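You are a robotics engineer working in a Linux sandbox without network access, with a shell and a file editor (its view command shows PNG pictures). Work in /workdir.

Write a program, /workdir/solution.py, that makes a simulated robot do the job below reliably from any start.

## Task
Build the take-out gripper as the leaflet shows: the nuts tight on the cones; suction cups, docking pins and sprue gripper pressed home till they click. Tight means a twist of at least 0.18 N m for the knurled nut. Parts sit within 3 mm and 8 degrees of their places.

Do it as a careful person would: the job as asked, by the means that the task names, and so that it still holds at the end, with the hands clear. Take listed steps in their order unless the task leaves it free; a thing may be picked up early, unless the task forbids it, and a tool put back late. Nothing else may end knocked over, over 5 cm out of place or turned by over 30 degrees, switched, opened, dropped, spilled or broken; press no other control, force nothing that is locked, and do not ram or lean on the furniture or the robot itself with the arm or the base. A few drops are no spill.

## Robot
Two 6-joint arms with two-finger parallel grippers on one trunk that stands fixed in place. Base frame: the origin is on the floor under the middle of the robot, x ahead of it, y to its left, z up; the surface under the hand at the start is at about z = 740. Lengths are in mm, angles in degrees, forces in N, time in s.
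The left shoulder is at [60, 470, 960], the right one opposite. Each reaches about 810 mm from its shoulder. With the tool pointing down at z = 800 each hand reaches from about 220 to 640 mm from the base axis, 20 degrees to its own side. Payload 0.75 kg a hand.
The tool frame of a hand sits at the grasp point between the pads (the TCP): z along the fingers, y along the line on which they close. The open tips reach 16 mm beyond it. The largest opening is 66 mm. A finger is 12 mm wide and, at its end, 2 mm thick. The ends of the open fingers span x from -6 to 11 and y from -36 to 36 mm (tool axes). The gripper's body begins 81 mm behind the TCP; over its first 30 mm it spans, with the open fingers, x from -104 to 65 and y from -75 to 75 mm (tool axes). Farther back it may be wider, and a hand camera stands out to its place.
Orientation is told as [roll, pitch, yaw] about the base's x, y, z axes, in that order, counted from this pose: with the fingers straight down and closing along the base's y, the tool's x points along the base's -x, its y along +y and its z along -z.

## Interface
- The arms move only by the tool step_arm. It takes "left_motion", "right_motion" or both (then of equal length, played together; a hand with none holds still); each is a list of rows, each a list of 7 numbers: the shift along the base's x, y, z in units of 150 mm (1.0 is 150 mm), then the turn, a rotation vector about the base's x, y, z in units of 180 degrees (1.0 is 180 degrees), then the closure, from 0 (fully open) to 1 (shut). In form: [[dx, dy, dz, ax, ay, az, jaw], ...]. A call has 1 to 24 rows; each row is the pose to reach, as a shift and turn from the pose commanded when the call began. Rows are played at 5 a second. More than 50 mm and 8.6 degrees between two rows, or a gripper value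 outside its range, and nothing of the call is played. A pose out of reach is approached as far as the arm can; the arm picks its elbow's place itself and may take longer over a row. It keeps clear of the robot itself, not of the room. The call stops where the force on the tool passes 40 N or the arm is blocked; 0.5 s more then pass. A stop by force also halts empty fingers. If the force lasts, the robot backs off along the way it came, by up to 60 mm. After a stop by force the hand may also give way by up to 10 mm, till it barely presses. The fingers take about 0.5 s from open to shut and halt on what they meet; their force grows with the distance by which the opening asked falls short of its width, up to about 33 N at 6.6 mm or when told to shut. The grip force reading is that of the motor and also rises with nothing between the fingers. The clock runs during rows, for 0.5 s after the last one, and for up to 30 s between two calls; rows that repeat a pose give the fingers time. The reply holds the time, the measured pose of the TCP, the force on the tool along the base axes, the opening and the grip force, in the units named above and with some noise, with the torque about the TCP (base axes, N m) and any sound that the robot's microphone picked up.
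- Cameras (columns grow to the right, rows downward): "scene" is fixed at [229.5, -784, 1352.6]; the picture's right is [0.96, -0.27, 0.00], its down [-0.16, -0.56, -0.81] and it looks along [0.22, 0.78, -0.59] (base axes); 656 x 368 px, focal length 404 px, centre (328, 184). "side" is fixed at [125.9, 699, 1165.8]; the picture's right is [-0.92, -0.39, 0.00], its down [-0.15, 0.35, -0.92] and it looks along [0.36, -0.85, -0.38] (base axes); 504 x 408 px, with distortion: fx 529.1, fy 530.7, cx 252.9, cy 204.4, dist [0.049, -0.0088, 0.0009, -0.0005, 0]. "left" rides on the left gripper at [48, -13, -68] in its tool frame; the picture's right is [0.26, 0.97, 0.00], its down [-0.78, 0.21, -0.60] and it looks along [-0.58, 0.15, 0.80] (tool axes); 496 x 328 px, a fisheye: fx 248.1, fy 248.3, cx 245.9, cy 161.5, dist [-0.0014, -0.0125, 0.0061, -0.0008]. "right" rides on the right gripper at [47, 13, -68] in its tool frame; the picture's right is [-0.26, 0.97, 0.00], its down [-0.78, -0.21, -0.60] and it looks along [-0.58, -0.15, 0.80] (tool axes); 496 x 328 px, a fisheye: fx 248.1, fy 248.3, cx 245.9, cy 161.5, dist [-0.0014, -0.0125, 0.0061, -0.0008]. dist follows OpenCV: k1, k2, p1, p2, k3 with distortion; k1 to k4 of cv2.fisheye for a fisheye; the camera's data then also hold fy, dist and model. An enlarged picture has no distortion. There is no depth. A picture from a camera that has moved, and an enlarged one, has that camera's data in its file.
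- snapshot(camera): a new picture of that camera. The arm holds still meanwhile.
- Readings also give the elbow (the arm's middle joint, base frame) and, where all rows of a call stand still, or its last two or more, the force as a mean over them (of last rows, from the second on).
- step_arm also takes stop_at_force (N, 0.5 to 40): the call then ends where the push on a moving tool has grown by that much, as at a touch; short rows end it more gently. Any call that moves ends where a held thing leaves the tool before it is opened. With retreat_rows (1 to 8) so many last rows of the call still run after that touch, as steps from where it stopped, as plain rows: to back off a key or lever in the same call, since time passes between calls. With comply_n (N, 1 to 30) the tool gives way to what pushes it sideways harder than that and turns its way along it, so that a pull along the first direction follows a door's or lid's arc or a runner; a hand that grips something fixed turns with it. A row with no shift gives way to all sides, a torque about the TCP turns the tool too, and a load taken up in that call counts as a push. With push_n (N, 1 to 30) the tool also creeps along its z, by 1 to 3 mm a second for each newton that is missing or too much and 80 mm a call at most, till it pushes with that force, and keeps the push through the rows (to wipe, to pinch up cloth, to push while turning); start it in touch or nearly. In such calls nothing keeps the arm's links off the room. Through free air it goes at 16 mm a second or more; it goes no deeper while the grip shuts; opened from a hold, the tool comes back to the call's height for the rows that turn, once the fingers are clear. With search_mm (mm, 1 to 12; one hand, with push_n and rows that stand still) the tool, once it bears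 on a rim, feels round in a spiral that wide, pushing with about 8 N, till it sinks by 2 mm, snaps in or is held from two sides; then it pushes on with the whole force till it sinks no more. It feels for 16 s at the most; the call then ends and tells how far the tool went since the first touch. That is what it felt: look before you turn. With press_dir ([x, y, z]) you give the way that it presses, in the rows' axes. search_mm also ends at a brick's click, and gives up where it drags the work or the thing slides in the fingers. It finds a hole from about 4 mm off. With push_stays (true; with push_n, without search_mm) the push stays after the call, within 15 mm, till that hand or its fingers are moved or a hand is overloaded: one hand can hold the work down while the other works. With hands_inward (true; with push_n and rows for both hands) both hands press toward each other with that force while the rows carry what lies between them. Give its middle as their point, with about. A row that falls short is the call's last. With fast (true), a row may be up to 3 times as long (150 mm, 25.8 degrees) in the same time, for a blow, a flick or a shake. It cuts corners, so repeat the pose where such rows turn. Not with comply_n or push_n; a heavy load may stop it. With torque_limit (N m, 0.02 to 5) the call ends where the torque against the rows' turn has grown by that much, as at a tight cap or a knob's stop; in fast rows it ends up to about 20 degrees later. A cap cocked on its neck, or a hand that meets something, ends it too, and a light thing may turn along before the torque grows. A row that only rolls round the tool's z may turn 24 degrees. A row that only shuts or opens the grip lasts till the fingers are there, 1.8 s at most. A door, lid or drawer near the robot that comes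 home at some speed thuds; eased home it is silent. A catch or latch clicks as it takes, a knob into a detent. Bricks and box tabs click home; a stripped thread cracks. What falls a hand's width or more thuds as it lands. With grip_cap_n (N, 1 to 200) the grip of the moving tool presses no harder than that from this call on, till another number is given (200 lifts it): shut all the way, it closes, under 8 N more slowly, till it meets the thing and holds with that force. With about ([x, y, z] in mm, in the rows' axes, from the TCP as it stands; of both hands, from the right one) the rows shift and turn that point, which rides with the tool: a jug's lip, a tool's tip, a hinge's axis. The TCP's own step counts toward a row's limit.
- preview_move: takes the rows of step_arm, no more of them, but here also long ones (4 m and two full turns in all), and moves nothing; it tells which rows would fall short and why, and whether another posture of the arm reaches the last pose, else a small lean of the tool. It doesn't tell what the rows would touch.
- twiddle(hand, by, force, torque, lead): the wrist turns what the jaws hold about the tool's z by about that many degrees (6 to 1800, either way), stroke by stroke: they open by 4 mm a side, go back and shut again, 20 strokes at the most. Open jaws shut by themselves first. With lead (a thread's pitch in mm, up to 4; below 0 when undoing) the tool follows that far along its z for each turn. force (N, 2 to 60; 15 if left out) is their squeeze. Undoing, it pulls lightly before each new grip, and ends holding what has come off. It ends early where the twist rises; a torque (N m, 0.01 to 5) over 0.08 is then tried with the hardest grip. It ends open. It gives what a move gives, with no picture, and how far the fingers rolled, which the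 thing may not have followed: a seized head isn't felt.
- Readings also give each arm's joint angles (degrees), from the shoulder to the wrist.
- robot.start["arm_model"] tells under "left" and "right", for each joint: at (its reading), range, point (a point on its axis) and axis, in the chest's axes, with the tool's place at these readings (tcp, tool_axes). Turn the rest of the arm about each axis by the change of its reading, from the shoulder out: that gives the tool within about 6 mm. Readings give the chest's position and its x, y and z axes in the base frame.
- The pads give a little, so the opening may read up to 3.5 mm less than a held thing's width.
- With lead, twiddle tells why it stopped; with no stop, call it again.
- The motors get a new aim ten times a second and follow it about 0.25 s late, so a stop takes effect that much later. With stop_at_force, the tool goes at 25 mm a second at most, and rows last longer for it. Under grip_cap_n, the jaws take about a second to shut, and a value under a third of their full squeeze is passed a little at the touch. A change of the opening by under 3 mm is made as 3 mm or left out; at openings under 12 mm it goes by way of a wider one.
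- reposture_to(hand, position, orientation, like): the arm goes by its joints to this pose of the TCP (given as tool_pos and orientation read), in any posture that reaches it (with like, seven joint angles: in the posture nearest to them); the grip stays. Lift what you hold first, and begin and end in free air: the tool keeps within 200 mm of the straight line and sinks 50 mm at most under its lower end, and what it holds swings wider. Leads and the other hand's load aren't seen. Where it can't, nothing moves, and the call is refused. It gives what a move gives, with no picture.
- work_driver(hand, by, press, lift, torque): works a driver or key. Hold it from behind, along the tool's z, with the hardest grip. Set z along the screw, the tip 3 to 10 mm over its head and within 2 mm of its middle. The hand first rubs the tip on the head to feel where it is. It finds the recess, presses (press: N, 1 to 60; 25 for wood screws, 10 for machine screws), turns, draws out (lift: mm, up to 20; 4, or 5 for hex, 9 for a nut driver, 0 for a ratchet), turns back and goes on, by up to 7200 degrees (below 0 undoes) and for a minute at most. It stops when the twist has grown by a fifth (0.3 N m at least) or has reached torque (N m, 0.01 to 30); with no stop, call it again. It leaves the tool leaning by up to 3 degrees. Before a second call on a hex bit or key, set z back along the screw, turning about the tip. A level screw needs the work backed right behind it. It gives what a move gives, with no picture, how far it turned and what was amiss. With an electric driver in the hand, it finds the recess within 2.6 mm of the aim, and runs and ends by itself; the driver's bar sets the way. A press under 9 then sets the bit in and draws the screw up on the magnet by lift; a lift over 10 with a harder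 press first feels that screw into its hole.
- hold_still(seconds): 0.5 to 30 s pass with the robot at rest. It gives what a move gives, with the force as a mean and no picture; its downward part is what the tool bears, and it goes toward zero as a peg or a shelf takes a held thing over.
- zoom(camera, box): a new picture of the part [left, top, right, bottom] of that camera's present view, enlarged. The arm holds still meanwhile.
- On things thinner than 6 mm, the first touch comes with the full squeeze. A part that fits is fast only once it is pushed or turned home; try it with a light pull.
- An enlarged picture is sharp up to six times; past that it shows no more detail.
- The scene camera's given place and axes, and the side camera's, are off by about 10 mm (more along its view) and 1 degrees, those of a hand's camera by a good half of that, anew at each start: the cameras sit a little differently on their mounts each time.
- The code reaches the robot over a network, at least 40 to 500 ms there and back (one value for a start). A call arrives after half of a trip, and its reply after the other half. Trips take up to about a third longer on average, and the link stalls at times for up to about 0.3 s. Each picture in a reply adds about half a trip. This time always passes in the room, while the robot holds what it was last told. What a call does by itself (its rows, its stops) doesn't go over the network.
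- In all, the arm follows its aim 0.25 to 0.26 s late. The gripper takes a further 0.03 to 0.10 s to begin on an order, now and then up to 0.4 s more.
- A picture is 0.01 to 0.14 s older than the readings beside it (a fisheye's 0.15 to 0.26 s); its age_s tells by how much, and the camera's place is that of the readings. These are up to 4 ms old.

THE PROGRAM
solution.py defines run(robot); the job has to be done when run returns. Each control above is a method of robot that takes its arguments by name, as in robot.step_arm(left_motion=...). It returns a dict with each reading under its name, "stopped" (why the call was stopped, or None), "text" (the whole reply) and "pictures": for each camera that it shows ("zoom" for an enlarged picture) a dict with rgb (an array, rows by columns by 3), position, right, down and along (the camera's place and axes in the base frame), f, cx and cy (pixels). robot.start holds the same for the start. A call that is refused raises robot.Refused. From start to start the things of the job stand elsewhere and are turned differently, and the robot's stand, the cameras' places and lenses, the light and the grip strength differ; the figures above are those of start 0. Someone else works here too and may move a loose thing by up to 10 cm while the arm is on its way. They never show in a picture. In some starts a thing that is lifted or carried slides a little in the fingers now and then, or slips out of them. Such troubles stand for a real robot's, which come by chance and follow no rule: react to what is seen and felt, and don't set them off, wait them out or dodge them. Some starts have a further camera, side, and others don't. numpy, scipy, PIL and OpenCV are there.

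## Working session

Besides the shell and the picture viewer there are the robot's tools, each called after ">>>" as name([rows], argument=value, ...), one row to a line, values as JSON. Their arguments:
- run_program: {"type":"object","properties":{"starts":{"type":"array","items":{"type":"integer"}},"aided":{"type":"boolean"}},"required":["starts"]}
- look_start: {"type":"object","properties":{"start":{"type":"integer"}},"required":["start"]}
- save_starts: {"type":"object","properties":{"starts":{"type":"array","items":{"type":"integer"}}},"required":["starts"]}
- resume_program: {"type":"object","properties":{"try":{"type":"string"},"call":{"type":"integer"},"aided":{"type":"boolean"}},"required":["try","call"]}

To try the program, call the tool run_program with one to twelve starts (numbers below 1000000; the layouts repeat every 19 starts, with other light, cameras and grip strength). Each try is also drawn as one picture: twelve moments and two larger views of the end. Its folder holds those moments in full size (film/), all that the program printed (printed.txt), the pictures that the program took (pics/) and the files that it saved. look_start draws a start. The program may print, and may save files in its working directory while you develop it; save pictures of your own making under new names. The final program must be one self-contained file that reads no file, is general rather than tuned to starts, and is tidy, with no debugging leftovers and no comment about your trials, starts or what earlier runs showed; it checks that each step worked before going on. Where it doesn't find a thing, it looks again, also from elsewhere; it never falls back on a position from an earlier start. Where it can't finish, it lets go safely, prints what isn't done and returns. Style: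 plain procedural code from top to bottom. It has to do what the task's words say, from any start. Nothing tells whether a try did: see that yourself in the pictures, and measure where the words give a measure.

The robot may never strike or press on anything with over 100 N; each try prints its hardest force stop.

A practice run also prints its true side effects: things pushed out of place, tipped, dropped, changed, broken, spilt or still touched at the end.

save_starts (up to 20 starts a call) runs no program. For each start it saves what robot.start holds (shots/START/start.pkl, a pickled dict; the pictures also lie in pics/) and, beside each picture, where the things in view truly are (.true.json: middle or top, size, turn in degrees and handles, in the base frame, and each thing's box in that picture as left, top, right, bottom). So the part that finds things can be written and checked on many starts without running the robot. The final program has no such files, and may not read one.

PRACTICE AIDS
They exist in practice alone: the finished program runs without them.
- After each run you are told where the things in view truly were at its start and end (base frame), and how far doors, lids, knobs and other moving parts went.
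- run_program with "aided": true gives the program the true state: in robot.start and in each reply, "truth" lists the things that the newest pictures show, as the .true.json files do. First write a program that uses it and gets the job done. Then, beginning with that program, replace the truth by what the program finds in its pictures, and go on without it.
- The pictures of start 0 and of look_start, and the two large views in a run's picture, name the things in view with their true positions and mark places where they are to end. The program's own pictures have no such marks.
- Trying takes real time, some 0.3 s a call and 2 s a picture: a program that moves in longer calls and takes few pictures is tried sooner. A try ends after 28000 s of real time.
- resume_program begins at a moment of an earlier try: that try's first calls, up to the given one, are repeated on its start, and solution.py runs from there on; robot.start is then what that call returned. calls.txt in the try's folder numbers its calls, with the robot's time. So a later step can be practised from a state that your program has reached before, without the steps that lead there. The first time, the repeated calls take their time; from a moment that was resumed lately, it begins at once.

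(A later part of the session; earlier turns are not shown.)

```bash
cd /workdir && cat src/b.py
```

```text
# ---------------------------------------------------------------- pictures

WIDE = (70.0, 0.0, 420.0, 250.0)

# The base plate, measured from the middle of its top face.
TABLE_Z, PLATE_Z = 740.0, 790.0
PLATE_HALF = np.array([67.5, 120.0])
STUDS = [np.array([x, y, 0.0]) for x in (42.0, -42.0) for y in (43.5, -43.5)]
STUD_HEIGHT, TIP_FOOT, TIP_RADIUS = 56.25, 42.0, 3.45
HOLES, HOLE_RADIUS = [np.array([0.0, y, 0.0]) for y in (-100.0, 0.0, 100.0)], 5.25
PLATE_SPREAD = np.array([100.0, 100.0, 2.0, rad(4)])
ENOUGH_EDGES = (50, 75, 150, 500), (42, 60, 60, 200)      # of so many edge points in view, so many must fit


def picture_axes(picture):
    U, _, V = np.linalg.svd(np.column_stack([picture["right"], picture["down"], picture["along"]]))
    return U @ V


def ramp(x, low, high):
    return np.clip((x - low) / (high - low), 0, 1).astype(np.float32)


def table_colour(rgb):
    x = rgb[::4, ::4].reshape(-1, 3) + 1.0
    u, v = np.log(x[:, 0] / x[:, 1]), np.log(x[:, 1] / x[:, 2])
    brown = (u > 0.12) & (u < 0.55) & (v > 0.12) & (v < 0.55) & (x[:, 0] > 50)
    return np.median(x[brown], 0) if brown.sum() > 150 else np.array([160.0, 120.0, 88.0])


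def make_view(hand, picture):
    """A picture with its camera's pose and, for each material, how much every pixel looks like it."""
    arm = W.arm[hand]
    R = picture_axes(picture) @ arm.mount_R.T
    q = inverse(hand, picture["position"] - R @ arm.mount_p, R)
    rgb = picture["rgb"].astype(np.float32)
    table = table_colour(rgb)
    soft = cv2.GaussianBlur(rgb, (0, 0), 0.8) + 6
    u = np.log(soft[..., 0] / soft[..., 1]) - np.log(table[0] / table[1])
    v = np.log(soft[..., 1] / soft[..., 2]) - np.log(table[1] / table[2])
    light = soft.mean(2) / table.mean()
    looks = {"plate": ramp(u + v, 0, -0.55) * ramp(light, 0.35, 0.75) * ramp(u + v, -1.15, -0.9),
             "gold": ramp(v, -0.15, 0.45) * ramp(u, 0.35, 0.15) * ramp(u, -0.4, -0.25),
             "white": ramp(u + v, -0.05, -0.4) * ramp(light, 0.4, 0.75) * ramp(u + v, -1.0, -0.75),
             "red": ramp(u, 0.1, 0.6) * ramp(v, 0.35, 0.15),
             "blue": ramp(u, -0.3, -0.75) * ramp(v, -0.35, -0.6),
             "green": ramp(u, -0.3, -0.75) * ramp(v, -0.25, -0.05),
             "table": ramp(np.hypot(u, v), 0.3, 0.18),
             "any": np.full(u.shape, 0.6, np.float32)}
    black = (light < 0.45) & (np.abs(u + 0.22) < 0.25) & (np.abs(v + 0.25) < 0.25)
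    fingers = cv2.morphologyEx(black.astype(np.uint8), cv2.MORPH_OPEN, np.ones((13, 13)))
    p, R = true_camera(hand, q)
    return SimpleNamespace(hand=hand, q=q, p=p, R=R, f=picture["f"], rgb=rgb, looks=looks, light=light, hidden=None,
                           centre=np.array([picture["cx"], picture["cy"]]) - 0.5, picture=picture,
                           free=cv2.dilate(fingers, np.ones((7, 7))) == 0)


def look(hand):
    return make_view(hand, call("zoom", camera=hand, box=list(WIDE))["pictures"]["zoom"])


def project(view, X):
    d = (X - view.p) @ view.R
    return d[..., :2] / np.maximum(d[..., 2:], 1.0) * view.f + view.centre, d[..., 2]


def in_picture(view, uv, depth, border=3):
    height, width = view.light.shape
    return (depth > 20) & (uv > border).all(-1) & (uv < [width - 1 - border, height - 1 - border]).all(-1)


def sample(image, uv):
    uv = uv.astype(np.float32)
    return cv2.remap(image, uv[..., 0], uv[..., 1], cv2.INTER_LINEAR, borderMode=cv2.BORDER_REPLICATE)


def step_down(F):
    return (F[:, 2:-14] + F[:, 4:-12] + F[:, 6:-10] - F[:, 10:-6] - F[:, 12:-4] - F[:, 14:-2]) / 3


def find_edges(view, uv, normal, material, reach, fringe):
    """How far along its normal the edge of the material lies from each point, and how clear it is.

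    A shiny part mirrors its surroundings in a fringe of so many pixels; there any sharp edge counts.
    """
    t = np.arange(-reach - 4 - fringe, reach + 4.01, 0.5)
    points = uv[:, None] + normal[:, None] * t[None, :, None]
    F = np.zeros(points.shape[:2], np.float32)
    for name in set(material):
        F[material == name] = sample(view.looks[name], points[material == name])
    drop, t = step_down(F), t[8:-8]
    if fringe:
        colour = np.log(sample(view.rgb, points) + 12)
        sharp = np.linalg.norm(colour[:, 5:-11] + colour[:, 7:-9] - colour[:, 9:-7] - colour[:, 11:-5], axis=2)
        behind = np.max([np.roll(F, k, 1) for k in range(2 * fringe + 1)], 0)[:, 6:-10]
        drop = 0.4 * np.maximum(drop, 0) + 0.6 * np.tanh(sharp / 0.5) * behind * (1 - 0.6 * F[:, 14:-2])
        drop, t = drop[:, 2 * fringe:], t[2 * fringe:]
    best = np.argmax(drop * (1 - 0.4 * (t / reach) ** 2), 1)
    near = np.arange(-3, 3.01, 0.5)
    C = sample(view.rgb, uv[:, None] + normal[:, None] * (t[best][:, None] + near)[..., None])
    contrast = unit(C[:, :3].mean(1) - C[:, -3:].mean(1))
    weight = np.maximum(-np.einsum("ntc,nc->nt", np.diff(C, axis=1), contrast), 0) ** 2 + 1e-6
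    return t[best] + (weight * (near[1:] - 0.25)).sum(1) / weight.sum(1), drop[np.arange(len(uv)), best]


def measure_edges(view, X, tangent, outward, material, reach, fringe=0):
    """Compare the edges of a model with the picture; the Jacobian is that of a shift of each point."""
    uv, depth = project(view, X)
    seen = in_picture(view, uv, depth)
    seen[seen] = view.free[uv[seen, 1].astype(int), uv[seen, 0].astype(int)]
    if seen.sum() < 8:
        return None
    X, uv, depth = X[seen], uv[seen], depth[seen]
    normal = unit(project(view, X + 0.1 * tangent[seen])[0] - uv)[:, ::-1] * [1, -1]
    normal *= np.sign(((project(view, X + 0.1 * outward[seen])[0] - uv) * normal).sum(1))[:, None]
    offset, strength = find_edges(view, uv, normal, material[seen], reach, fringe)
    J = np.column_stack([normal, -((uv - view.centre) * normal).sum(1) / view.f]) * (view.f / depth)[:, None]
    return SimpleNamespace(X=X, offset=offset, strength=strength, J=J @ view.R.T)


def robust_step(edges, J, reach, prior, so_far):
    """One step of a fit to edges, of which some may be false."""
    step, spread = np.zeros(J.shape[1]), max(0.6, reach / 4)
    for k in range(8):
        miss = (edges.offset - J @ step) / (spread * (3 if k < 2 else 1))
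        weight = ramp(edges.strength, 0.08, 0.28) / (1 + miss ** 2) ** 2 / spread ** 2
        edges.information = J.T @ (J * weight[:, None])
        step = np.linalg.solve(edges.information + prior, J.T @ (weight * edges.offset) - prior @ so_far)
    edges.good = (np.abs(edges.offset - J @ step) < 1.2) & (edges.strength > 0.15)
    return step


def circle(centre, radius, n, R=np.eye(3)):
    a = np.arange(n) * 2 * np.pi / n
    outward = np.outer(np.cos(a), R[:, 0]) + np.outer(np.sin(a), R[:, 1])
    return centre + radius * outward, np.cross(R[:, 2], outward), outward


def frustum_outline(eye, foot, R, z0, r0, z1, r1, n=24):
    """Points, tangents and outward directions along the outline of a frustum."""
    axis, slope, pieces = R[:, 2], (r0 - r1) / (z1 - z0), []
    for z, r, sign in ((z0, r0, -1), (z1, r1, 1)):
        X, tangent, outward = circle(foot + z * axis, r, n, R)
        face_seen = (eye - X) @ axis * sign > 0
        rim = face_seen != (((eye - X) * (outward + slope * axis)).sum(1) > 0)
        pieces.append((X[rim], tangent[rim], np.where(face_seen[rim, None], outward[rim], sign * axis)))
    e = (eye - foot - z0 * axis) @ R
    cosine = (r0 - slope * e[2]) / max(np.hypot(e[0], e[1]), 1e-6)
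    if abs(cosine) < 0.97:
        m = max(1, int((z1 - z0) / 1.5))
        for sign in (1, -1):
            a = np.arctan2(e[1], e[0]) + sign * np.arccos(cosine)
            outward = R @ [np.cos(a), np.sin(a), 0]
            low, high = foot + z0 * axis + r0 * outward, foot + z1 * axis + r1 * outward
            pieces.append((low + np.outer((np.arange(m) + 0.5) / m, high - low),
                           np.tile(unit(high - low), (m, 1)), np.tile(outward, (m, 1))))
    return [np.vstack(x) for x in zip(*pieces)]


# ---------------------------------------------------------------- the plate, and the arms' errors

def on_plate(point):
    return W.plate[:3] + about_z(W.plate[3]) @ point


def plate_edges(eye):
    """The plate's rim, its holes and the brass tips of its studs."""
    R, pieces = about_z(W.plate[3]), []
    corners = [on_plate(np.r_[PLATE_HALF * s, 0]) for s in ((1, 1), (-1, 1), (-1, -1), (1, -1))]
    for a, b in zip(corners, corners[1:] + corners[:1]):
        m, along = int(norm(b - a) / 4), unit(b - a)
        pieces.append((a + np.outer((np.arange(m) + 0.5) / m, b - a), np.tile(along, (m, 1)),
                       np.tile(np.cross(along, UP), (m, 1)), ["plate"] * m))
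    for hole in HOLES:
        X, tangent, outward = circle(on_plate(hole), HOLE_RADIUS, 16)
        pieces.append((X, tangent, -outward, ["plate"] * 16))
    for stud in STUDS:
        foot, top = on_plate(stud), STUD_HEIGHT - 2
        X, tangent, outward = frustum_outline(eye, foot, R, TIP_FOOT + 1, TIP_RADIUS, top, TIP_RADIUS)
        keep = np.abs(tangent[:, 2]) > 0.5
        pieces.append((X[keep], tangent[keep], outward[keep], ["gold"] * keep.sum()))
        X, tangent, outward = frustum_outline(eye, foot, R, top, TIP_RADIUS, STUD_HEIGHT, TIP_RADIUS - 1.2, 16)
        keep = ((eye - X) * (X - foot))[:, :2].sum(1) < 0
        pieces.append((X[keep], tangent[keep], outward[keep], ["gold"] * keep.sum()))
    return [np.concatenate(x) for x in zip(*pieces)]


def fit_camera(view, reaches, shift, swing):
    """The view with its camera moved so that the plate falls on its picture."""
    fitted, x = SimpleNamespace(**vars(view)), np.zeros(6)
    prior = np.diag([shift ** -2] * 3 + [swing ** -2] * 3)
    for reach in reaches:
        edges = measure_edges(fitted, *plate_edges(fitted.p), reach)
        if edges is None:
            return None
        x += robust_step(edges, -np.column_stack([edges.J, np.cross(edges.X - fitted.p, edges.J)]), reach, prior, x)
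        fitted.p, fitted.R = view.p + x[:3], turn(x[3:]) @ view.R
    fitted.edges = edges
    return fitted


def search_plate(view, span):
    """Look for the plate's shape in a top view of the picture, then fit the camera to it."""
    def grid(half_x, half_y):
        return np.meshgrid(np.arange(-half_x, half_x + 1, 2.5), np.arange(-half_y, half_y + 1, 2.5), indexing="ij")

    gx, gy = grid(100 + span, 150 + span)
    uv, depth = project(view, W.plate[:3] + np.stack([gx, gy, 0 * gx], -1))
    top = sample((view.looks["plate"] * 2 - 1) * view.free, uv) * in_picture(view, uv, depth)
    tx, ty = grid(100, 150)
    guesses = []
    for yaw in rad([-8, -4, 0, 4, 8]):
        for scale in (0.9, 1.0, 1.1):
            local = np.stack([tx, ty, 0 * tx], -1) @ about_z(yaw + W.plate[3]) / scale
            outside = (np.abs(local[..., :2]) - PLATE_HALF).max(-1)
            shape = np.select([outside < -18, outside < 0, outside < 18], [0.3, 1.0, -1.0]) / scale ** 2
            score = cv2.matchTemplate(top.astype(np.float32), shape.astype(np.float32), cv2.TM_CCORR)
            i, j = np.unravel_index(score.argmax(), score.shape)
            guesses.append((score[i, j], i * 2.5 - span, j * 2.5 - span, yaw, scale))
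    fits = []
    for _, dx, dy, yaw, scale in sorted(guesses, reverse=True)[:4]:
        guess = SimpleNamespace(**vars(view))
        guess.p = W.plate[:3] + about_z(-yaw) @ (view.p - W.plate[:3] - [dx, dy, 0]) / scale
        guess.R = about_z(-yaw) @ view.R
        fits.append(fit_camera(guess, (20, 14, 9, 6, 4, 3, 2), 30.0, rad(6)))
    return max(filter(None, fits), key=lambda fit: fit.edges.good.sum(), default=None)


def fit_models():
    """Fit both arms' error models and the plate's place to all sightings of the plate."""
    n = len(ARM_SPREAD)
    spread = np.r_[ARM_SPREAD, ARM_SPREAD, PLATE_SPREAD]
    for sweep in range(4):
        x = np.r_[W.arm["left"].model, W.arm["right"].model, W.plate]
        H = np.diag(spread ** -2)
        g = H @ (np.r_[np.zeros(2 * n), W.plate[:2], PLATE_Z, 0] - x)
        for seen in W.sightings:
            p, R = true_camera(seen.hand, seen.q)
            _, tool, axes, points = chain(seen.hand, seen.q + joint_errors(seen.hand, seen.q))
            joints = np.vstack([np.cross(axes, p - points).T, axes.T])
            zero, first = np.zeros((3, 3)), HANDS.index(seen.hand) * n
            J = np.zeros((6, 2 * n + 4))
            J[:, first:first + n] = np.hstack([joints, joints[:, 1:3] * weight_torques(seen.q),
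                                               np.block([[tool, zero, np.eye(3)], [zero, tool, zero]])])
            J[:3, -4:-1] = -np.eye(3)
            J[:, -1] = -np.r_[np.cross(UP, p - W.plate[:3]), UP]
            seen.miss = np.r_[on_plate(seen.p) - p, turn_vector(about_z(W.plate[3]) @ seen.R @ R.T)]
            weight = seen.weight / (1 + seen.miss @ seen.weight @ seen.miss / 25) ** (0.5 if sweep else 0)
            H, g = H + J.T @ weight @ J, g + J.T @ weight @ seen.miss
        x += np.linalg.solve(H, g)
        W.arm["left"].model, W.arm["right"].model, W.plate = x[:n], x[n:2 * n], x[2 * n:]


def sight_plate(view, span=0):
    """Use the plate in a picture to improve the error model; gives the camera as fitted, or None."""
    clear = without(view, parts_off_their_feet(view))
    fitted = search_plate(clear, span) if span else fit_camera(clear, (7, 5, 3, 2), 4.0, rad(1.5))
    if fitted is None or fitted.edges.good.sum() < np.interp(len(fitted.edges.good), *ENOUGH_EDGES):
        log('   no plate', fitted and (fitted.edges.good.sum(), len(fitted.edges.good)))  #D
        return None
    own = np.linalg.inv(fitted.edges.information + 1e-6 * np.eye(6)) * 4
    back = about_z(-W.plate[3])
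    seen = SimpleNamespace(hand=view.hand, q=view.q, p=back @ (fitted.p - W.plate[:3]), R=back @ fitted.R,
                           weight=np.linalg.inv(own + np.diag([0.3 ** 2] * 3 + [rad(0.08) ** 2] * 3)))
    W.sightings.append(seen)
    fit_models()
    view.p, view.R = true_camera(view.hand, view.q)
    log('   plate', fitted.edges.good.sum(), len(fitted.edges.good), seen.miss[:3], np.degrees(seen.miss[3:]))  #D
    return seen
```

```bash
cd /workdir && cat src/c.py; cat off.py; cat t37.py; cat src/x8.py; cat src/xlib.py; nproc
```

```text
# ---------------------------------------------------------------- room for the hand

# Radius and height of the cylinder that encloses each kind of part.
BULK = {"cone": (17.9, 22.0), "nut": (13.3, 14.0), "cup": (14.3, 26.0), "sprue": (11.0, 81.0), "pin": (8.0, 83.0)}
PEDESTAL_HALF = np.array([50.0, 72.0, 25.0])
RACK_OFFSET, RACK_HALF = np.array([-135.0, -155.0, -41.0]), np.array([21.0, 101.0, 9.0])
LEAFLET_HALF_WIDTH, LEAFLET_DEPTH, LEAFLET_HEIGHT, LEAFLET_LEAN, LEAFLET_LIP = 210.0, 193.0, 265.0, rad(27), 7.0
DECK_CENTRE, DECK_HALF = np.array([-30.0, 0.0, 670.0]), np.array([212.0, 620.0, 205.0])
PARKING = {"left": np.array([300.0, 500.0, 960.0]), "right": np.array([300.0, -500.0, 960.0])}
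FINGERTIP = np.array([2.6, 0.0, 16.0])


def box_points(low, high, pitch):
    axes = [np.linspace(a, b, int((b - a) / pitch) + 2) for a, b in zip(low, high)]
    points = np.stack(np.meshgrid(*axes), -1).reshape(-1, 3)
    return points[((points == low) | (points == high)).any(1)]


def finger_points(stations):
    """Points on one finger at these distances from its tip, with y counted outward from its pad."""
    points = []
    for s in stations:
        half = 5.5 + 0.326 * min(s, 69)
        for y in (0.08 * s, min(2 + 0.44 * s, 27)):
            points += [FINGERTIP + (x, y, -s) for x in np.linspace(-half, half, int(half / 4.5) + 2)]
    return np.array(points)


FINGER = finger_points((0, 3, 7, 12, 17, 23, 30, 37, 45, 53, 61, 69, 78, 88))
FINGER_ENDS = 2 * int((FINGER[:, 2] > FINGERTIP[2] - 20).sum())
HAND_BODY = np.vstack([box_points((-20, -77, -112), (20, 77, -81), 16),
                       box_points((-40, -35, -200), (40, 35, -112), 25),
                       [(x, y, z) for y in (-22, -11, 0, 11, 22) for x, z in
                        ((61, -71), (71, -81), (49, -78), (35, -83), (65, -110), (-102, -94), (-83, -104),
                         (-64, -112), (-111, -117), (-45, -112), (-100, -140))]])


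def hand_points(opening):
    """Points on the hand, those on the ends of the fingers first."""
    finger = FINGER + [0, opening / 2, 0]
    return np.vstack([np.stack([finger, finger * [1, -1, 1]], 1).reshape(-1, 3), HAND_BODY])


def part_points(kind, foot, R):
    radius, height = BULK[kind]
    return np.vstack([circle(foot + z * R[:, 2], radius, 10, R)[0] for z in (0, height / 2, height)])


def top_of(part):
    return part_points(part.kind, part.foot, part.R)[:, 2].max()


def box_distance(points, centre, R, half):
    local = np.tensordot(R.T, points - centre, (1, -1))
    d = [np.abs(x) - size for x, size in zip(local, half)]
    return np.sqrt(sum(np.maximum(x, 0) ** 2 for x in d)) + np.minimum(np.max(d, 0), 0)


def plate_distance(points, hollow=False):
    """The plate overhangs its pedestal; that hollow is open only to what comes from the side."""
    R, middle = about_z(W.plate[3]), on_plate(-25 * UP)
    if not hollow:
        return box_distance(points, middle, R, np.r_[PLATE_HALF, 25.0])
    slab = box_distance(points, on_plate(-6 * UP), R, np.r_[PLATE_HALF, 6.0])
    return np.minimum(slab, box_distance(points, middle, R, PEDESTAL_HALF))


def leaflet_distance(points):
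    x, y, z = np.moveaxis((points - [*W.leaflet[:2], TABLE_Z]) @ about_z(W.leaflet[2]), -1, 0)
    in_front = z * np.sin(LEAFLET_LEAN) - x * np.cos(LEAFLET_LEAN)
    return np.max([in_front, np.abs(y) - LEAFLET_HALF_WIDTH, x - LEAFLET_DEPTH, z - LEAFLET_HEIGHT], 0) - 3


def posts(skip, margin):
    """Upright cylinders on the table and the plate, those that can be knocked over with a margin: x, y, radius, top."""
    found = [(*on_plate(stud)[:2], 5.0, W.plate[2] + STUD_HEIGHT) for stud in STUDS]
    found += [(*shoulder[:2], 95.0, 1020.0) for shoulder in SHOULDER.values()]
    for part in W.parts:
        if not any(part is other for other in skip):
            radius, height = np.add(BULK[part.kind], margin * (part.foot[2] < RACK_FLOOR + 5))
            if has_fallen(part):
                axis = part.foot + np.linspace(0, height, 7)[:, None] * part.R[:, 2]
                found += [(x, y, radius, z + radius) for x, y, z in axis]
            else:
                found.append((*part.foot[:2], radius, part.foot[2] + height))
    return np.array(found)


def clearance(points, skip=(), ends=0, margin=0.0, hollow=False):
    """The least distance from each set of points to anything; the first few may come close to what is below."""
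    table = points[..., 2] - TABLE_Z
    plate = plate_distance(points, hollow)
    table[..., :ends] += 30
    plate[..., :ends] += 30 * (points[..., :ends, 2].min(-1, keepdims=True, initial=1e4) > W.plate[2] - 4)
    d = np.min([table, plate, box_distance(points, on_plate(RACK_OFFSET), about_z(W.plate[3]), RACK_HALF),
                box_distance(points, DECK_CENTRE, LEVEL, DECK_HALF), leaflet_distance(points)], 0).min(-1)
    low, high = points.reshape(-1, 3).min(0), points.reshape(-1, 3).max(0)
    for x, y, radius, top in posts(skip, margin):
        if low[2] - 30 < top and (np.abs((low + high)[:2] / 2 - (x, y)) < (high - low)[:2] / 2 + radius + 30).all():
            beside, above = np.hypot(points[..., 0] - x, points[..., 1] - y) - radius, points[..., 2] - top
            gap = np.hypot(np.maximum(beside, 0), np.maximum(above, 0)) + np.minimum(np.maximum(beside, above), 0)
            d = np.minimum(d, gap.min(-1))
    return d


def placed(points, p, R):
    """Points of the tool in the base frame, for a pose or a stack of poses."""
    return p[..., None, :] + points @ np.swapaxes(R, -1, -2)


def moving_points(hand):
    """The hand as it is now, with what it holds."""
    arm = W.arm[hand]
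    points = hand_points(arm.gap)
    if arm.held:
        points = np.vstack([points, part_points(arm.held.kind, arm.grip.foot, arm.grip.R)])
    return points


def within_reach(hand, p, R, margin=2.0):
    """The position drawn toward the shoulder as far as the arm needs."""
    w = p - HAND_LENGTH * R[:, 2] - SHOULDER[hand] - W.arm[hand].model[14:17]
    room = np.sqrt(max((REACH - margin) ** 2 - w[2] ** 2, 1.0))
    return p - np.r_[unit(w[:2]), 0] * max(0.0, np.hypot(w[0], w[1]) - room)


def travel(hand, p, R, rest=1):
    """Go from one free pose to another, over whatever stands between, and slowly where there is little room."""
    arm = W.arm[hand]
    points, (p0, R0), best = moving_points(hand), true_pose(hand), None
    for height in (0, 860, 900, 940, 990, 1050):
        stops = [joints_for(hand, within_reach(hand, np.r_[a[:2], height], axes), axes)
                 for a, axes in ((p0, R0), (p, R)) if a[2] < height - 5]
        stops = [arm.q] + [np.clip(q, JOINT_LOW, JOINT_HIGH) for q in stops] + [joints_for(hand, p, R)]
        path = np.vstack([arm.q] + [np.linspace(a, b, int(np.abs(b - a).max() / rad(2.5)) + 2)[1:]
                                    for a, b in zip(stops, stops[1:])])
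        shapes = placed(points, *map(np.array, zip(*(true_pose(hand, q) for q in path))))
        gone = np.r_[0, np.cumsum(np.linalg.norm(np.diff(shapes[:, ::7], axis=0), axis=2).max(1))]
        room, from_ends = clearance(shapes, [arm.held]), np.array([gone, gone[-1] - gone])
        spare = (room - np.minimum((room[[0, -1], None] - 2 + 0.15 * from_ends).min(0), 25.0)).min()
        if best is None or spare > best[0]:
            best = spare, path, gone, np.minimum(room - 3, 10 + 0.4 * from_ends.min(0))
        if spare >= 0:
            break
    spare, path, gone, pace = best
    if spare < -1: log('   TRAVEL spare', spare, room[[0, -1]])  #D
    pace = np.clip(pace, 7, 22 if arm.held else 44)
    rows = np.r_[0, np.cumsum(np.diff(gone) / np.minimum(pace[1:], pace[:-1]))]
    times = np.linspace(0, rows[-1], int(rows[-1]) + 2)[1:]
    drive(hand, np.column_stack([np.interp(times, rows, joint) for joint in path.T]), rest=rest)


def lifted(hand, p, R, height):
    return within_reach(hand, p + height * UP, R), R


def rise(hand, height):
    p, R = true_pose(hand)
    glide(hand, *lifted(hand, p, R, height), step=10, rest=2)


def change_opening(hand, opening):
    """Open or shut the empty fingers, higher up if they would meet something."""
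    arm = W.arm[hand]
    if abs(arm.gap - opening) < 2:
        return order_opening(hand, opening)
    fingers = np.array([hand_points(gap)[:2 * len(FINGER)] for gap in np.linspace(arm.gap, opening, 5)])
    for _ in range(3):
        room = clearance(placed(fingers, *true_pose(hand)))
        if room.min() < min(room[0], 10) - 1:
            rise(hand, 25)
    set_opening(hand, opening)


def parked(hand):
    return norm(true_pose(hand)[0] - PARKING[hand]) < 40


def park(hand):
    if not parked(hand):
        travel(hand, PARKING[hand], attitude(bearing(hand, PARKING[hand]), rad(10)), rest=0)


def use(hand):
    """Get the other arm out of the way."""
    park(HANDS[1 - HANDS.index(hand)])
exec(open('/workdir/lib.py').read())
import glob,json
def load(run): return pickle.load(open(f'/workdir/runs/{run}/log.pkl','rb'))
def view_of(L,n):
    e=next(e for e in L if e['n']>=n); vars(W).update(pickle.loads(e['state'])); W.sightings=[]; W.truth=e["truth"]; W.robot=SimpleNamespace(truth=e["truth"],n=e["n"])
    v=make_view(e['hand'],dict(e['picture'],rgb=cv2.imdecode(e['picture']['rgb'],1))); v.n=e['n']; return v
def bgr(v,g=1.): return (255*(v.rgb[...,::-1]/255.)**g).astype(np.uint8).copy()
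import sys,glob,re,time
exec(open('/workdir/off.py').read())
exec(open('src/x7.py').read().split('def hide')[0])
from multiprocessing import Pool
runs={}
for f in sorted(glob.glob('runs/*/cp_survey.pkl')):
    s=int(re.search(r'start(\d+)',f).group(1)); runs[s%19]=f
def job(l):
    n,st=pickle.load(open(runs[l],'rb')); vars(W).update(st); W.balks=[]; W.hooked=[]; out=[]
    for p in W.parts:
        for k,v in (('setbacks',0),('tight',False)):
            if not hasattr(p,k): setattr(p,k,v)
    for kind in ('cone','nut','cup'):
        for part,place in pair_up(kind):
            if not plan_transfer(part,None,TIGHT,{}):
                t=time.time()
                try: m=plan_move([(part,place)])[0]; out.append((kind,part.foot[:2].round(),m.manner,m.hand,getattr(m,'shift',0*UP).round(),round(float(getattr(m,'room',m.score)),1),'%.0fs'%(time.time()-t)))
                except Trouble: out.append((kind,part.foot[:2].round(),'NONE'))
            part.foot,part.R=place_pose(place); part.place=place
    return l,runs[l],out
with Pool(4) as P:
    for r in P.imap(job,sorted(runs)): print(*r,flush=True)

SHOTS = False
def run(robot):
    robot = Spy(robot); begin(robot); keep_cams(robot)
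    try:
        persist(survey, lambda: W.parts, 2); checkpoint('survey'); t0 = W.reply['time_s']
        plain = GRIPS['cup']; eye = W.arm['right'].mount_p
        angle = lambda g: np.degrees(np.arccos(unit(eye - g.foot - 26 * g.R[:, 2]) @ g.R[:, 2]))
        count = 0
        for k in range(6):
            cups = [p for p in loose_parts('cup') if not has_fallen(p)]
            if not cups or W.reply['time_s'] > t0 + 330: break
            part = cups[k % len(cups)]; lo, hi = [(0, 10), (9, 14), (0, 11), (13, 20)][k % 4]
            GRIPS['cup'] = [g for g in plain if lo <= angle(g) < hi]
            goals = open_places('cup') if k >= 3 else standing_places(part)[:6]
            choose = lambda: best_plan(plan_transfer(part, g, TIGHT, {}) for g in goals)
            plan = choose()
            if not plan: continue
            def work():
                use(plan.hand); change_opening(plan.hand, 38.); inspect(plan.hand, part, hover_pose(plan)); p2 = choose() or plan
                log('ENDON', lo, hi, p2.hand, p2.R[:, 2], p2.place.point); GRIPS['cup'] = plain
                use(p2.hand); take(p2); put(p2.hand, p2.place); done.append(1)
            done = []
            try: work()
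            except Trouble as t:
                log('TROUBLE', t); GRIPS['cup'] = plain
                persist(lambda: recover(), lambda: not any(W.arm[h].held for h in HANDS), 5)
            GRIPS['cup'] = plain; look(plan.hand); log('AFTER', part.foot, truth(part))
    except Trouble as t: print('Stopped', t)
    except Exception: log(format_exc()); print('CRASH', format_exc()[-400:])
    dump()
from traceback import print_exc
GRIP = {'cone': None, 'nut': None, 'cup': 15., 'sprue': 33., 'pin': 48.}
def x_setup(robot, pl, P):
    begin(robot); keep_cams(robot); W.plate = np.array([pl[0], pl[1], 790, 0.]); W.leaflet = np.array([pl[0] + 160, pl[1], 0.])
    P = P + [('pin', np.array(pl) + [-135, -80.]), ('pin', np.array(pl) + [-135, -140.])]
    W.parts = [SimpleNamespace(kind=k, foot=np.r_[xy, 747. if k == 'pin' else 740.]) for k, xy in P]
def x_calibrate(h):
    use(h); sg = 1 if h == 'right' else -1
    for i, (sw, tilt, flip, d) in enumerate([(0, 5, 0, 230), (50, 15, 0, 190), (-50, 25, 0, 190), (0, 35, 0, 170), (45, 30, 1, 200)]):
        p, R = viewpoint(h, W.plate[:3], rad(sg * sw), rad(tilt), flip, d)
        while clearance(placed(hand_points(66), [(p, R)]))[0] < 25: p = within_reach(h, p + [0, 0, 10], R)
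        if not reachable(h, p, R): print('unreachable view', h, i); continue
        W.tag = 'cal'; travel(h, p, R, rest=2); v = look(h); ok = sight_plate(v, 70 if i < 3 else 0)
        print(h, i, ok, ok and (int(v.fitted.edges.good.sum()), len(v.fitted.edges.good)), W.plate, np.degrees(W.arm[h].model[:6]), W.arm[h].model[8:11], W.arm[h].model[14:], W.sightings[-1].miss[:3])
def near(kind, xy): return min((p for p in W.parts if p.kind == kind), key=lambda p: norm(p.foot[:2] - xy))
def grip_pose(part, heading, tilt, flip):
    R = attitude(heading, tilt, flip); hc = GRIP[part.kind] or 2.5 + 5.5 * np.sin(tilt) + 5 * np.cos(tilt)
    return part.foot + hc * UP - (11 if part.kind in ('cone', 'nut', 'cup') else 6) * R[:, 2], R
def x_pick(h, part, swing=0, tilt=0, flip=0, cap=None):
    arm = W.arm[h]; heading = bearing(h, part.foot) + rad(swing); r, H = BULK[part.kind]
    p, R = grip_pose(part, heading, rad(tilt), flip); up = max(part.foot[2] + H + 12 + 16 - p[2], 25)
    arm.jaw = 1 - (2 * r + 14) / 66
    W.tag = 'hover'; travel(h, p + up * UP, R, rest=2); say('hover', h, p + up * UP)
    v = look_at(h, part.foot + H / 2 * UP, 50); f = fit_part(v, part.kind, part.foot, np.eye(3), np.eye(3), [10, 10, .3, 1e-4, 1e-4, 1e-4], 9)
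    print('   fit', f and (f.foot - part.foot, round(f.share, 2))); part.foot = f.foot
    p, R = grip_pose(part, heading, rad(tilt), flip)
    print('   clear', clearance(placed(hand_points(arm.gap), [(p, R)]), [part], 10))
    glide(h, p + (up - 8) * UP, R); say('over', h, p + (up - 8) * UP)
    glide(h, p + 4 * UP, R, step=8); say('down', h, p + 4 * UP); settle(h, p, R, 1.3, 3); say('settled', h, p)
    set_opening(h, 0, 3, **({'grip_cap_n': cap} if cap else {})); say('shut', h, p)
    p1, R1 = true_pose(h); arm.held = part; arm.held_R = R1.T; arm.held_foot = R1.T @ (part.foot - p1); arm.held_foot[1] = 0; arm.tilt, arm.flip = rad(tilt), flip
    glide(h, within_reach(h, p1 + 45 * UP, R), R, step=10, rest=2); say('lifted', h); x_inhand(h)
def x_inhand(h, update=True):
    arm = W.arm[h]; p, R = true_pose(h); H = BULK[arm.held.kind][1]
    v = look_at(h, p + R @ (arm.held_foot + arm.held_R[:, 2] * H / 2), H / 2 + 18); p, R = true_pose(h, v.q)
    f = fit_part(v, arm.held.kind, p + R @ arm.held_foot, R @ arm.held_R, R, [2, 1, 2, rad(1), rad(3), rad(1)], 3)
    if f:
        print('   inhand', arm.held_foot, '->', R.T @ (f.foot - p), 'axis', np.degrees(arm.held_R[:2, 2]), '->', np.degrees((R.T @ f.R)[:2, 2]), 'share', round(f.share, 2), f.spread[:3], np.degrees(f.spread[3:]))
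        cv2.imwrite(f'fit_{W.robot.n:04d}.png', drawfit(v, f.edges))
        if update: arm.held_foot, arm.held_R = R.T @ (f.foot - p), R.T @ f.R
def put_pose(h, foot, heading):
    arm = W.arm[h]; R = attitude(heading, arm.tilt, arm.flip); R = turn(np.cross(R @ arm.held_R[:, 2], UP)) @ R
    return foot - R @ arm.held_foot, R
def x_over(h, point, height, swing=0):
    heading = bearing(h, on_plate(point)) + rad(swing)
    p, R = put_pose(h, on_plate(point + (height + 22) * UP), heading); W.tag = 'to plate'; travel(h, p, R, rest=2)
    v = look(h); ok = sight_plate(v); print('   plate', ok, ok and int(v.fitted.edges.good.sum()), W.sightings[-1].miss[:3])
    p, R = put_pose(h, on_plate(point + (height + 4) * UP), heading); glide(h, p, R, step=6); say('above', h, p)
    p, R = put_pose(h, on_plate(point + height * UP), heading); glide(h, p, R, step=2); say('close', h, p); aim(h, p, R, W.arm[h].held_foot); say('aimed', h, p); print('       ', foot_now(h) - point, np.degrees(W.arm[h].friction.T.ravel()))
    return heading
def x_down(h, point, height, heading, **kw):
    p, R = put_pose(h, on_plate(point + height * UP), heading); glide(h, p, R, step=4, free=False, **kw); say(f'down {height}', h, p)
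def foot_now(h):
    p, R = true_pose(h); return about_z(-W.plate[3]) @ (p + R @ W.arm[h].held_foot - W.plate[:3])
def x_release(h, lift=50):
    arm = W.arm[h]; p, R = true_pose(h); arm.held.foot = p + R @ arm.held_foot
    set_opening(h, 2 * BULK[arm.held.kind][0] + 12); say('open', h, p); arm.held = None
    p, R = true_pose(h); glide(h, within_reach(h, p + lift * UP, R), R, step=10, rest=2); say('up', h)
def raw(h, rows, **kw):
    r = W.robot.step_arm(**{h + '_motion': [[float(x) for x in row] + [W.arm[h].jaw] for row in rows]}, **kw); note_reply(r); W.arm[h].command = W.arm[h].q.copy(); return r
def shot(point, half=45):
    outside('side' if 'side' in W.cams else 'scene', on_plate(point), half)
def truth_near(kind, point):
    T = [t for t in (W.robot.truth or []) if kind in t['name']]
    if not T: return None
    t = min(T, key=lambda t: norm(np.array(t['centre'][:2]) - point[:2])); return t['centre'], t['yaw'], t['tilt']
def x_spin(h, centre, angle, dz=0, step=8, **kw):
    p, R = true_pose(h); n = int(abs(angle) / step) + 1; path = []
    for k in range(1, n + 1):
        T = about_z(rad(angle) * k / n); path.append(joints_for(h, centre + T @ (p - centre) + dz * k / n * UP, T @ R))
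    return drive(h, path, free=False, **kw)
def heard(): return [l for l in W.reply['text'].split('\n') if not l.startswith(('left', 'right', 'chest', 'time'))]
def x_push(h, p, R, forces):
    for F in forces:
        here = true_pose(h)[0]; goal = np.r_[p[:2], here[2] - 1.5]
        drive(h, [joints_for(h, goal, R)] * 2, rest=2, free=False, push=F); say(f'push {F}', h, p)
        if heard(): print(heard()); return True
def x_top(h, top, heading, tilt, forces, opening=0):
    R = attitude(heading, rad(tilt)); tip = np.array([5.0 if tilt > 8 else 0, 0, 16.]); p = top - R @ tip
    W.arm[h].jaw = 1 - opening / 66
    glide(h, p + 14 * UP, R, step=15); glide(h, p + 6 * UP, R, step=4); glide(h, p + 3 * UP, R, step=2); aim(h, p + 3 * UP, R, tip, .8); say('top', h, p); look_at(h, top, 30)
    glide(h, p, R, step=2, free=False); say('touch', h, p)
    x_push(h, p, R, forces); here = true_pose(h)[0]
    drive(h, [joints_for(h, here + UP, R)] * 2, free=False); say('unload', h, p); glide(h, p + 25 * UP, R, step=10, rest=1)
2
```

View /workdir/runs/038_start1041/pics/236_zoom.png

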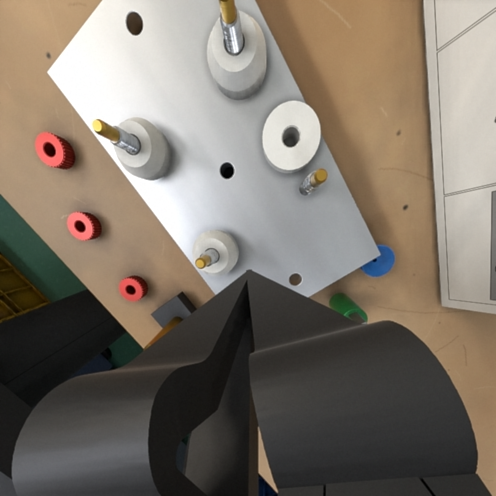

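```bash
cd /workdir && ls runs/038_start1041/ && ls runs/038_start1041/pics | tail -42 | tr '\n' ' '; cat runs/038_start1041/pics/236_zoom.json; echo; cat lib.py | head -30; ls runs/*/log.pkl | tail -30 | tr '\n' ' '; sed -n 420,470p src/e.py
```

```text
calls.txt
film
film.png
pics
printed.txt
solution.py
485_zoom.json 485_zoom.png 488_zoom.json 488_zoom.png 491_zoom.json 491_zoom.png 495_zoom.json 495_zoom.png 498_zoom.json 498_zoom.png 500_zoom.json 500_zoom.png 502_zoom.json 502_zoom.png 505_zoom.json 505_zoom.png 507_zoom.json 507_zoom.png 510_zoom.json 510_zoom.png 514_zoom.json 514_zoom.png 517_zoom.json 517_zoom.png 519_zoom.json 519_zoom.png 522_zoom.json 522_zoom.png 524_zoom.json 524_zoom.png 526_zoom.json 526_zoom.png 530_zoom.json 530_zoom.png 532_zoom.json 532_zoom.png 534_zoom.json 534_zoom.png 537_zoom.json 537_zoom.png 540_zoom.json 540_zoom.png {"position": [560.4, -52.7, 988.1], "right": [0.8322, -0.5534, -0.0341], "down": [-0.5047, -0.7816, 0.3665], "along": [-0.2295, -0.2879, -0.9297], "f": 232.6, "cx": 249.8, "cy": 309.1, "age_s": 0.186}
import sys,os;sys.path.insert(0,'/workdir')
for _p in ('a','b','b2','c','d','e','f','dev'):
    _f=f'/workdir/src/{_p}.py'
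    if os.path.exists(_f): exec(compile(open(_f).read(),_f,'exec'))
from lay import layout
from mont import mont
runs/026_start150/log.pkl runs/026_start168/log.pkl runs/028_start149/log.pkl runs/029_start149/log.pkl runs/033_start1022/log.pkl runs/033_start2001/log.pkl runs/033_start2002/log.pkl runs/033_start2004/log.pkl runs/033_start2005/log.pkl runs/033_start2006/log.pkl runs/033_start2011/log.pkl runs/033_start2030/log.pkl runs/033_start2049/log.pkl runs/033_start2068/log.pkl runs/033_start2087/log.pkl runs/033_start2106/log.pkl runs/034_start2011/log.pkl runs/034_start2030/log.pkl runs/034_start2125/log.pkl runs/034_start2144/log.pkl runs/034_start2163/log.pkl runs/034_start2182/log.pkl runs/036_start1025/log.pkl runs/036_start1026/log.pkl runs/036_start1031/log.pkl runs/036_start1034/log.pkl runs/037_start1025/log.pkl runs/037_start1026/log.pkl runs/037_start1031/log.pkl runs/037_start1034/log.pkl     if place.final:
        part.place, part.left_by, part.setbacks, part.stalls = place, (hand, R), 0, 0
        part.tight = part.kind == "cone" or (part.kind != "nut" and W.clicked)
    set_opening(hand, OPENING[part.kind])
    glide(hand, p + 12 * UP, R, step=6)
    rise(hand, max(top_of(part), 0 if place.on_table else W.plate[2] + STUD_HEIGHT) + 20 - p[2])
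    if place.final:
        confirm(hand, part)


def confirm(hand, part):
    """Make sure that a part is where it was left; gives the view that shows it."""
    view = look(hand)
    height_in_place(view, part)  #D
    for attempt in range(3):
        if attempt:
            poses = viewpoints(hand, part_points(part.kind, part.foot, part.R), 160)[4 * attempt - 4:]
            view = look_from(hand, poses[0]) if poses else view
        like = likeness(view, part.kind, part.foot, part.R)
        log('   confirm', round(like.seen, 2), round(like.inside, 2))  #D
        if like.seen > 0.3 and like.inside > 0.42:
            return view
    forget(part)
    raise Trouble(f"a {part.kind} did not stay in its place")


def set_down(hand, place, pose_at):
    """Leave the held part on the table."""
    foot = W.arm[hand].grip.foot
    close_in(hand, *pose_at(place.point[2] + 3), foot)
    creep(hand, foot, np.r_[tool_point(hand, foot)[:2], place_pose(place)[0][2] - 2], stride=1.5, force=2.5)
    say('set down', hand, pose_at(place.point[2])[0])  #D
    relax(hand)
    let_go(hand, place)


def put_back(hand):
    """Leave the held part where it was taken up."""
    arm = W.arm[hand]
    part, (p, R) = arm.held, arm.taken_at
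    travel(hand, *lifted(hand, p, R, 45))
    creep(hand, FINGERTIP, p + R @ FINGERTIP, force=2.5)
    relax(hand)
    arm.held = None
    forget(part)
    W.balks.append((p, R))
    set_opening(hand, OPENING[part.kind])
    rise(hand, 45)


def rate_placing(hand, place, least):
```

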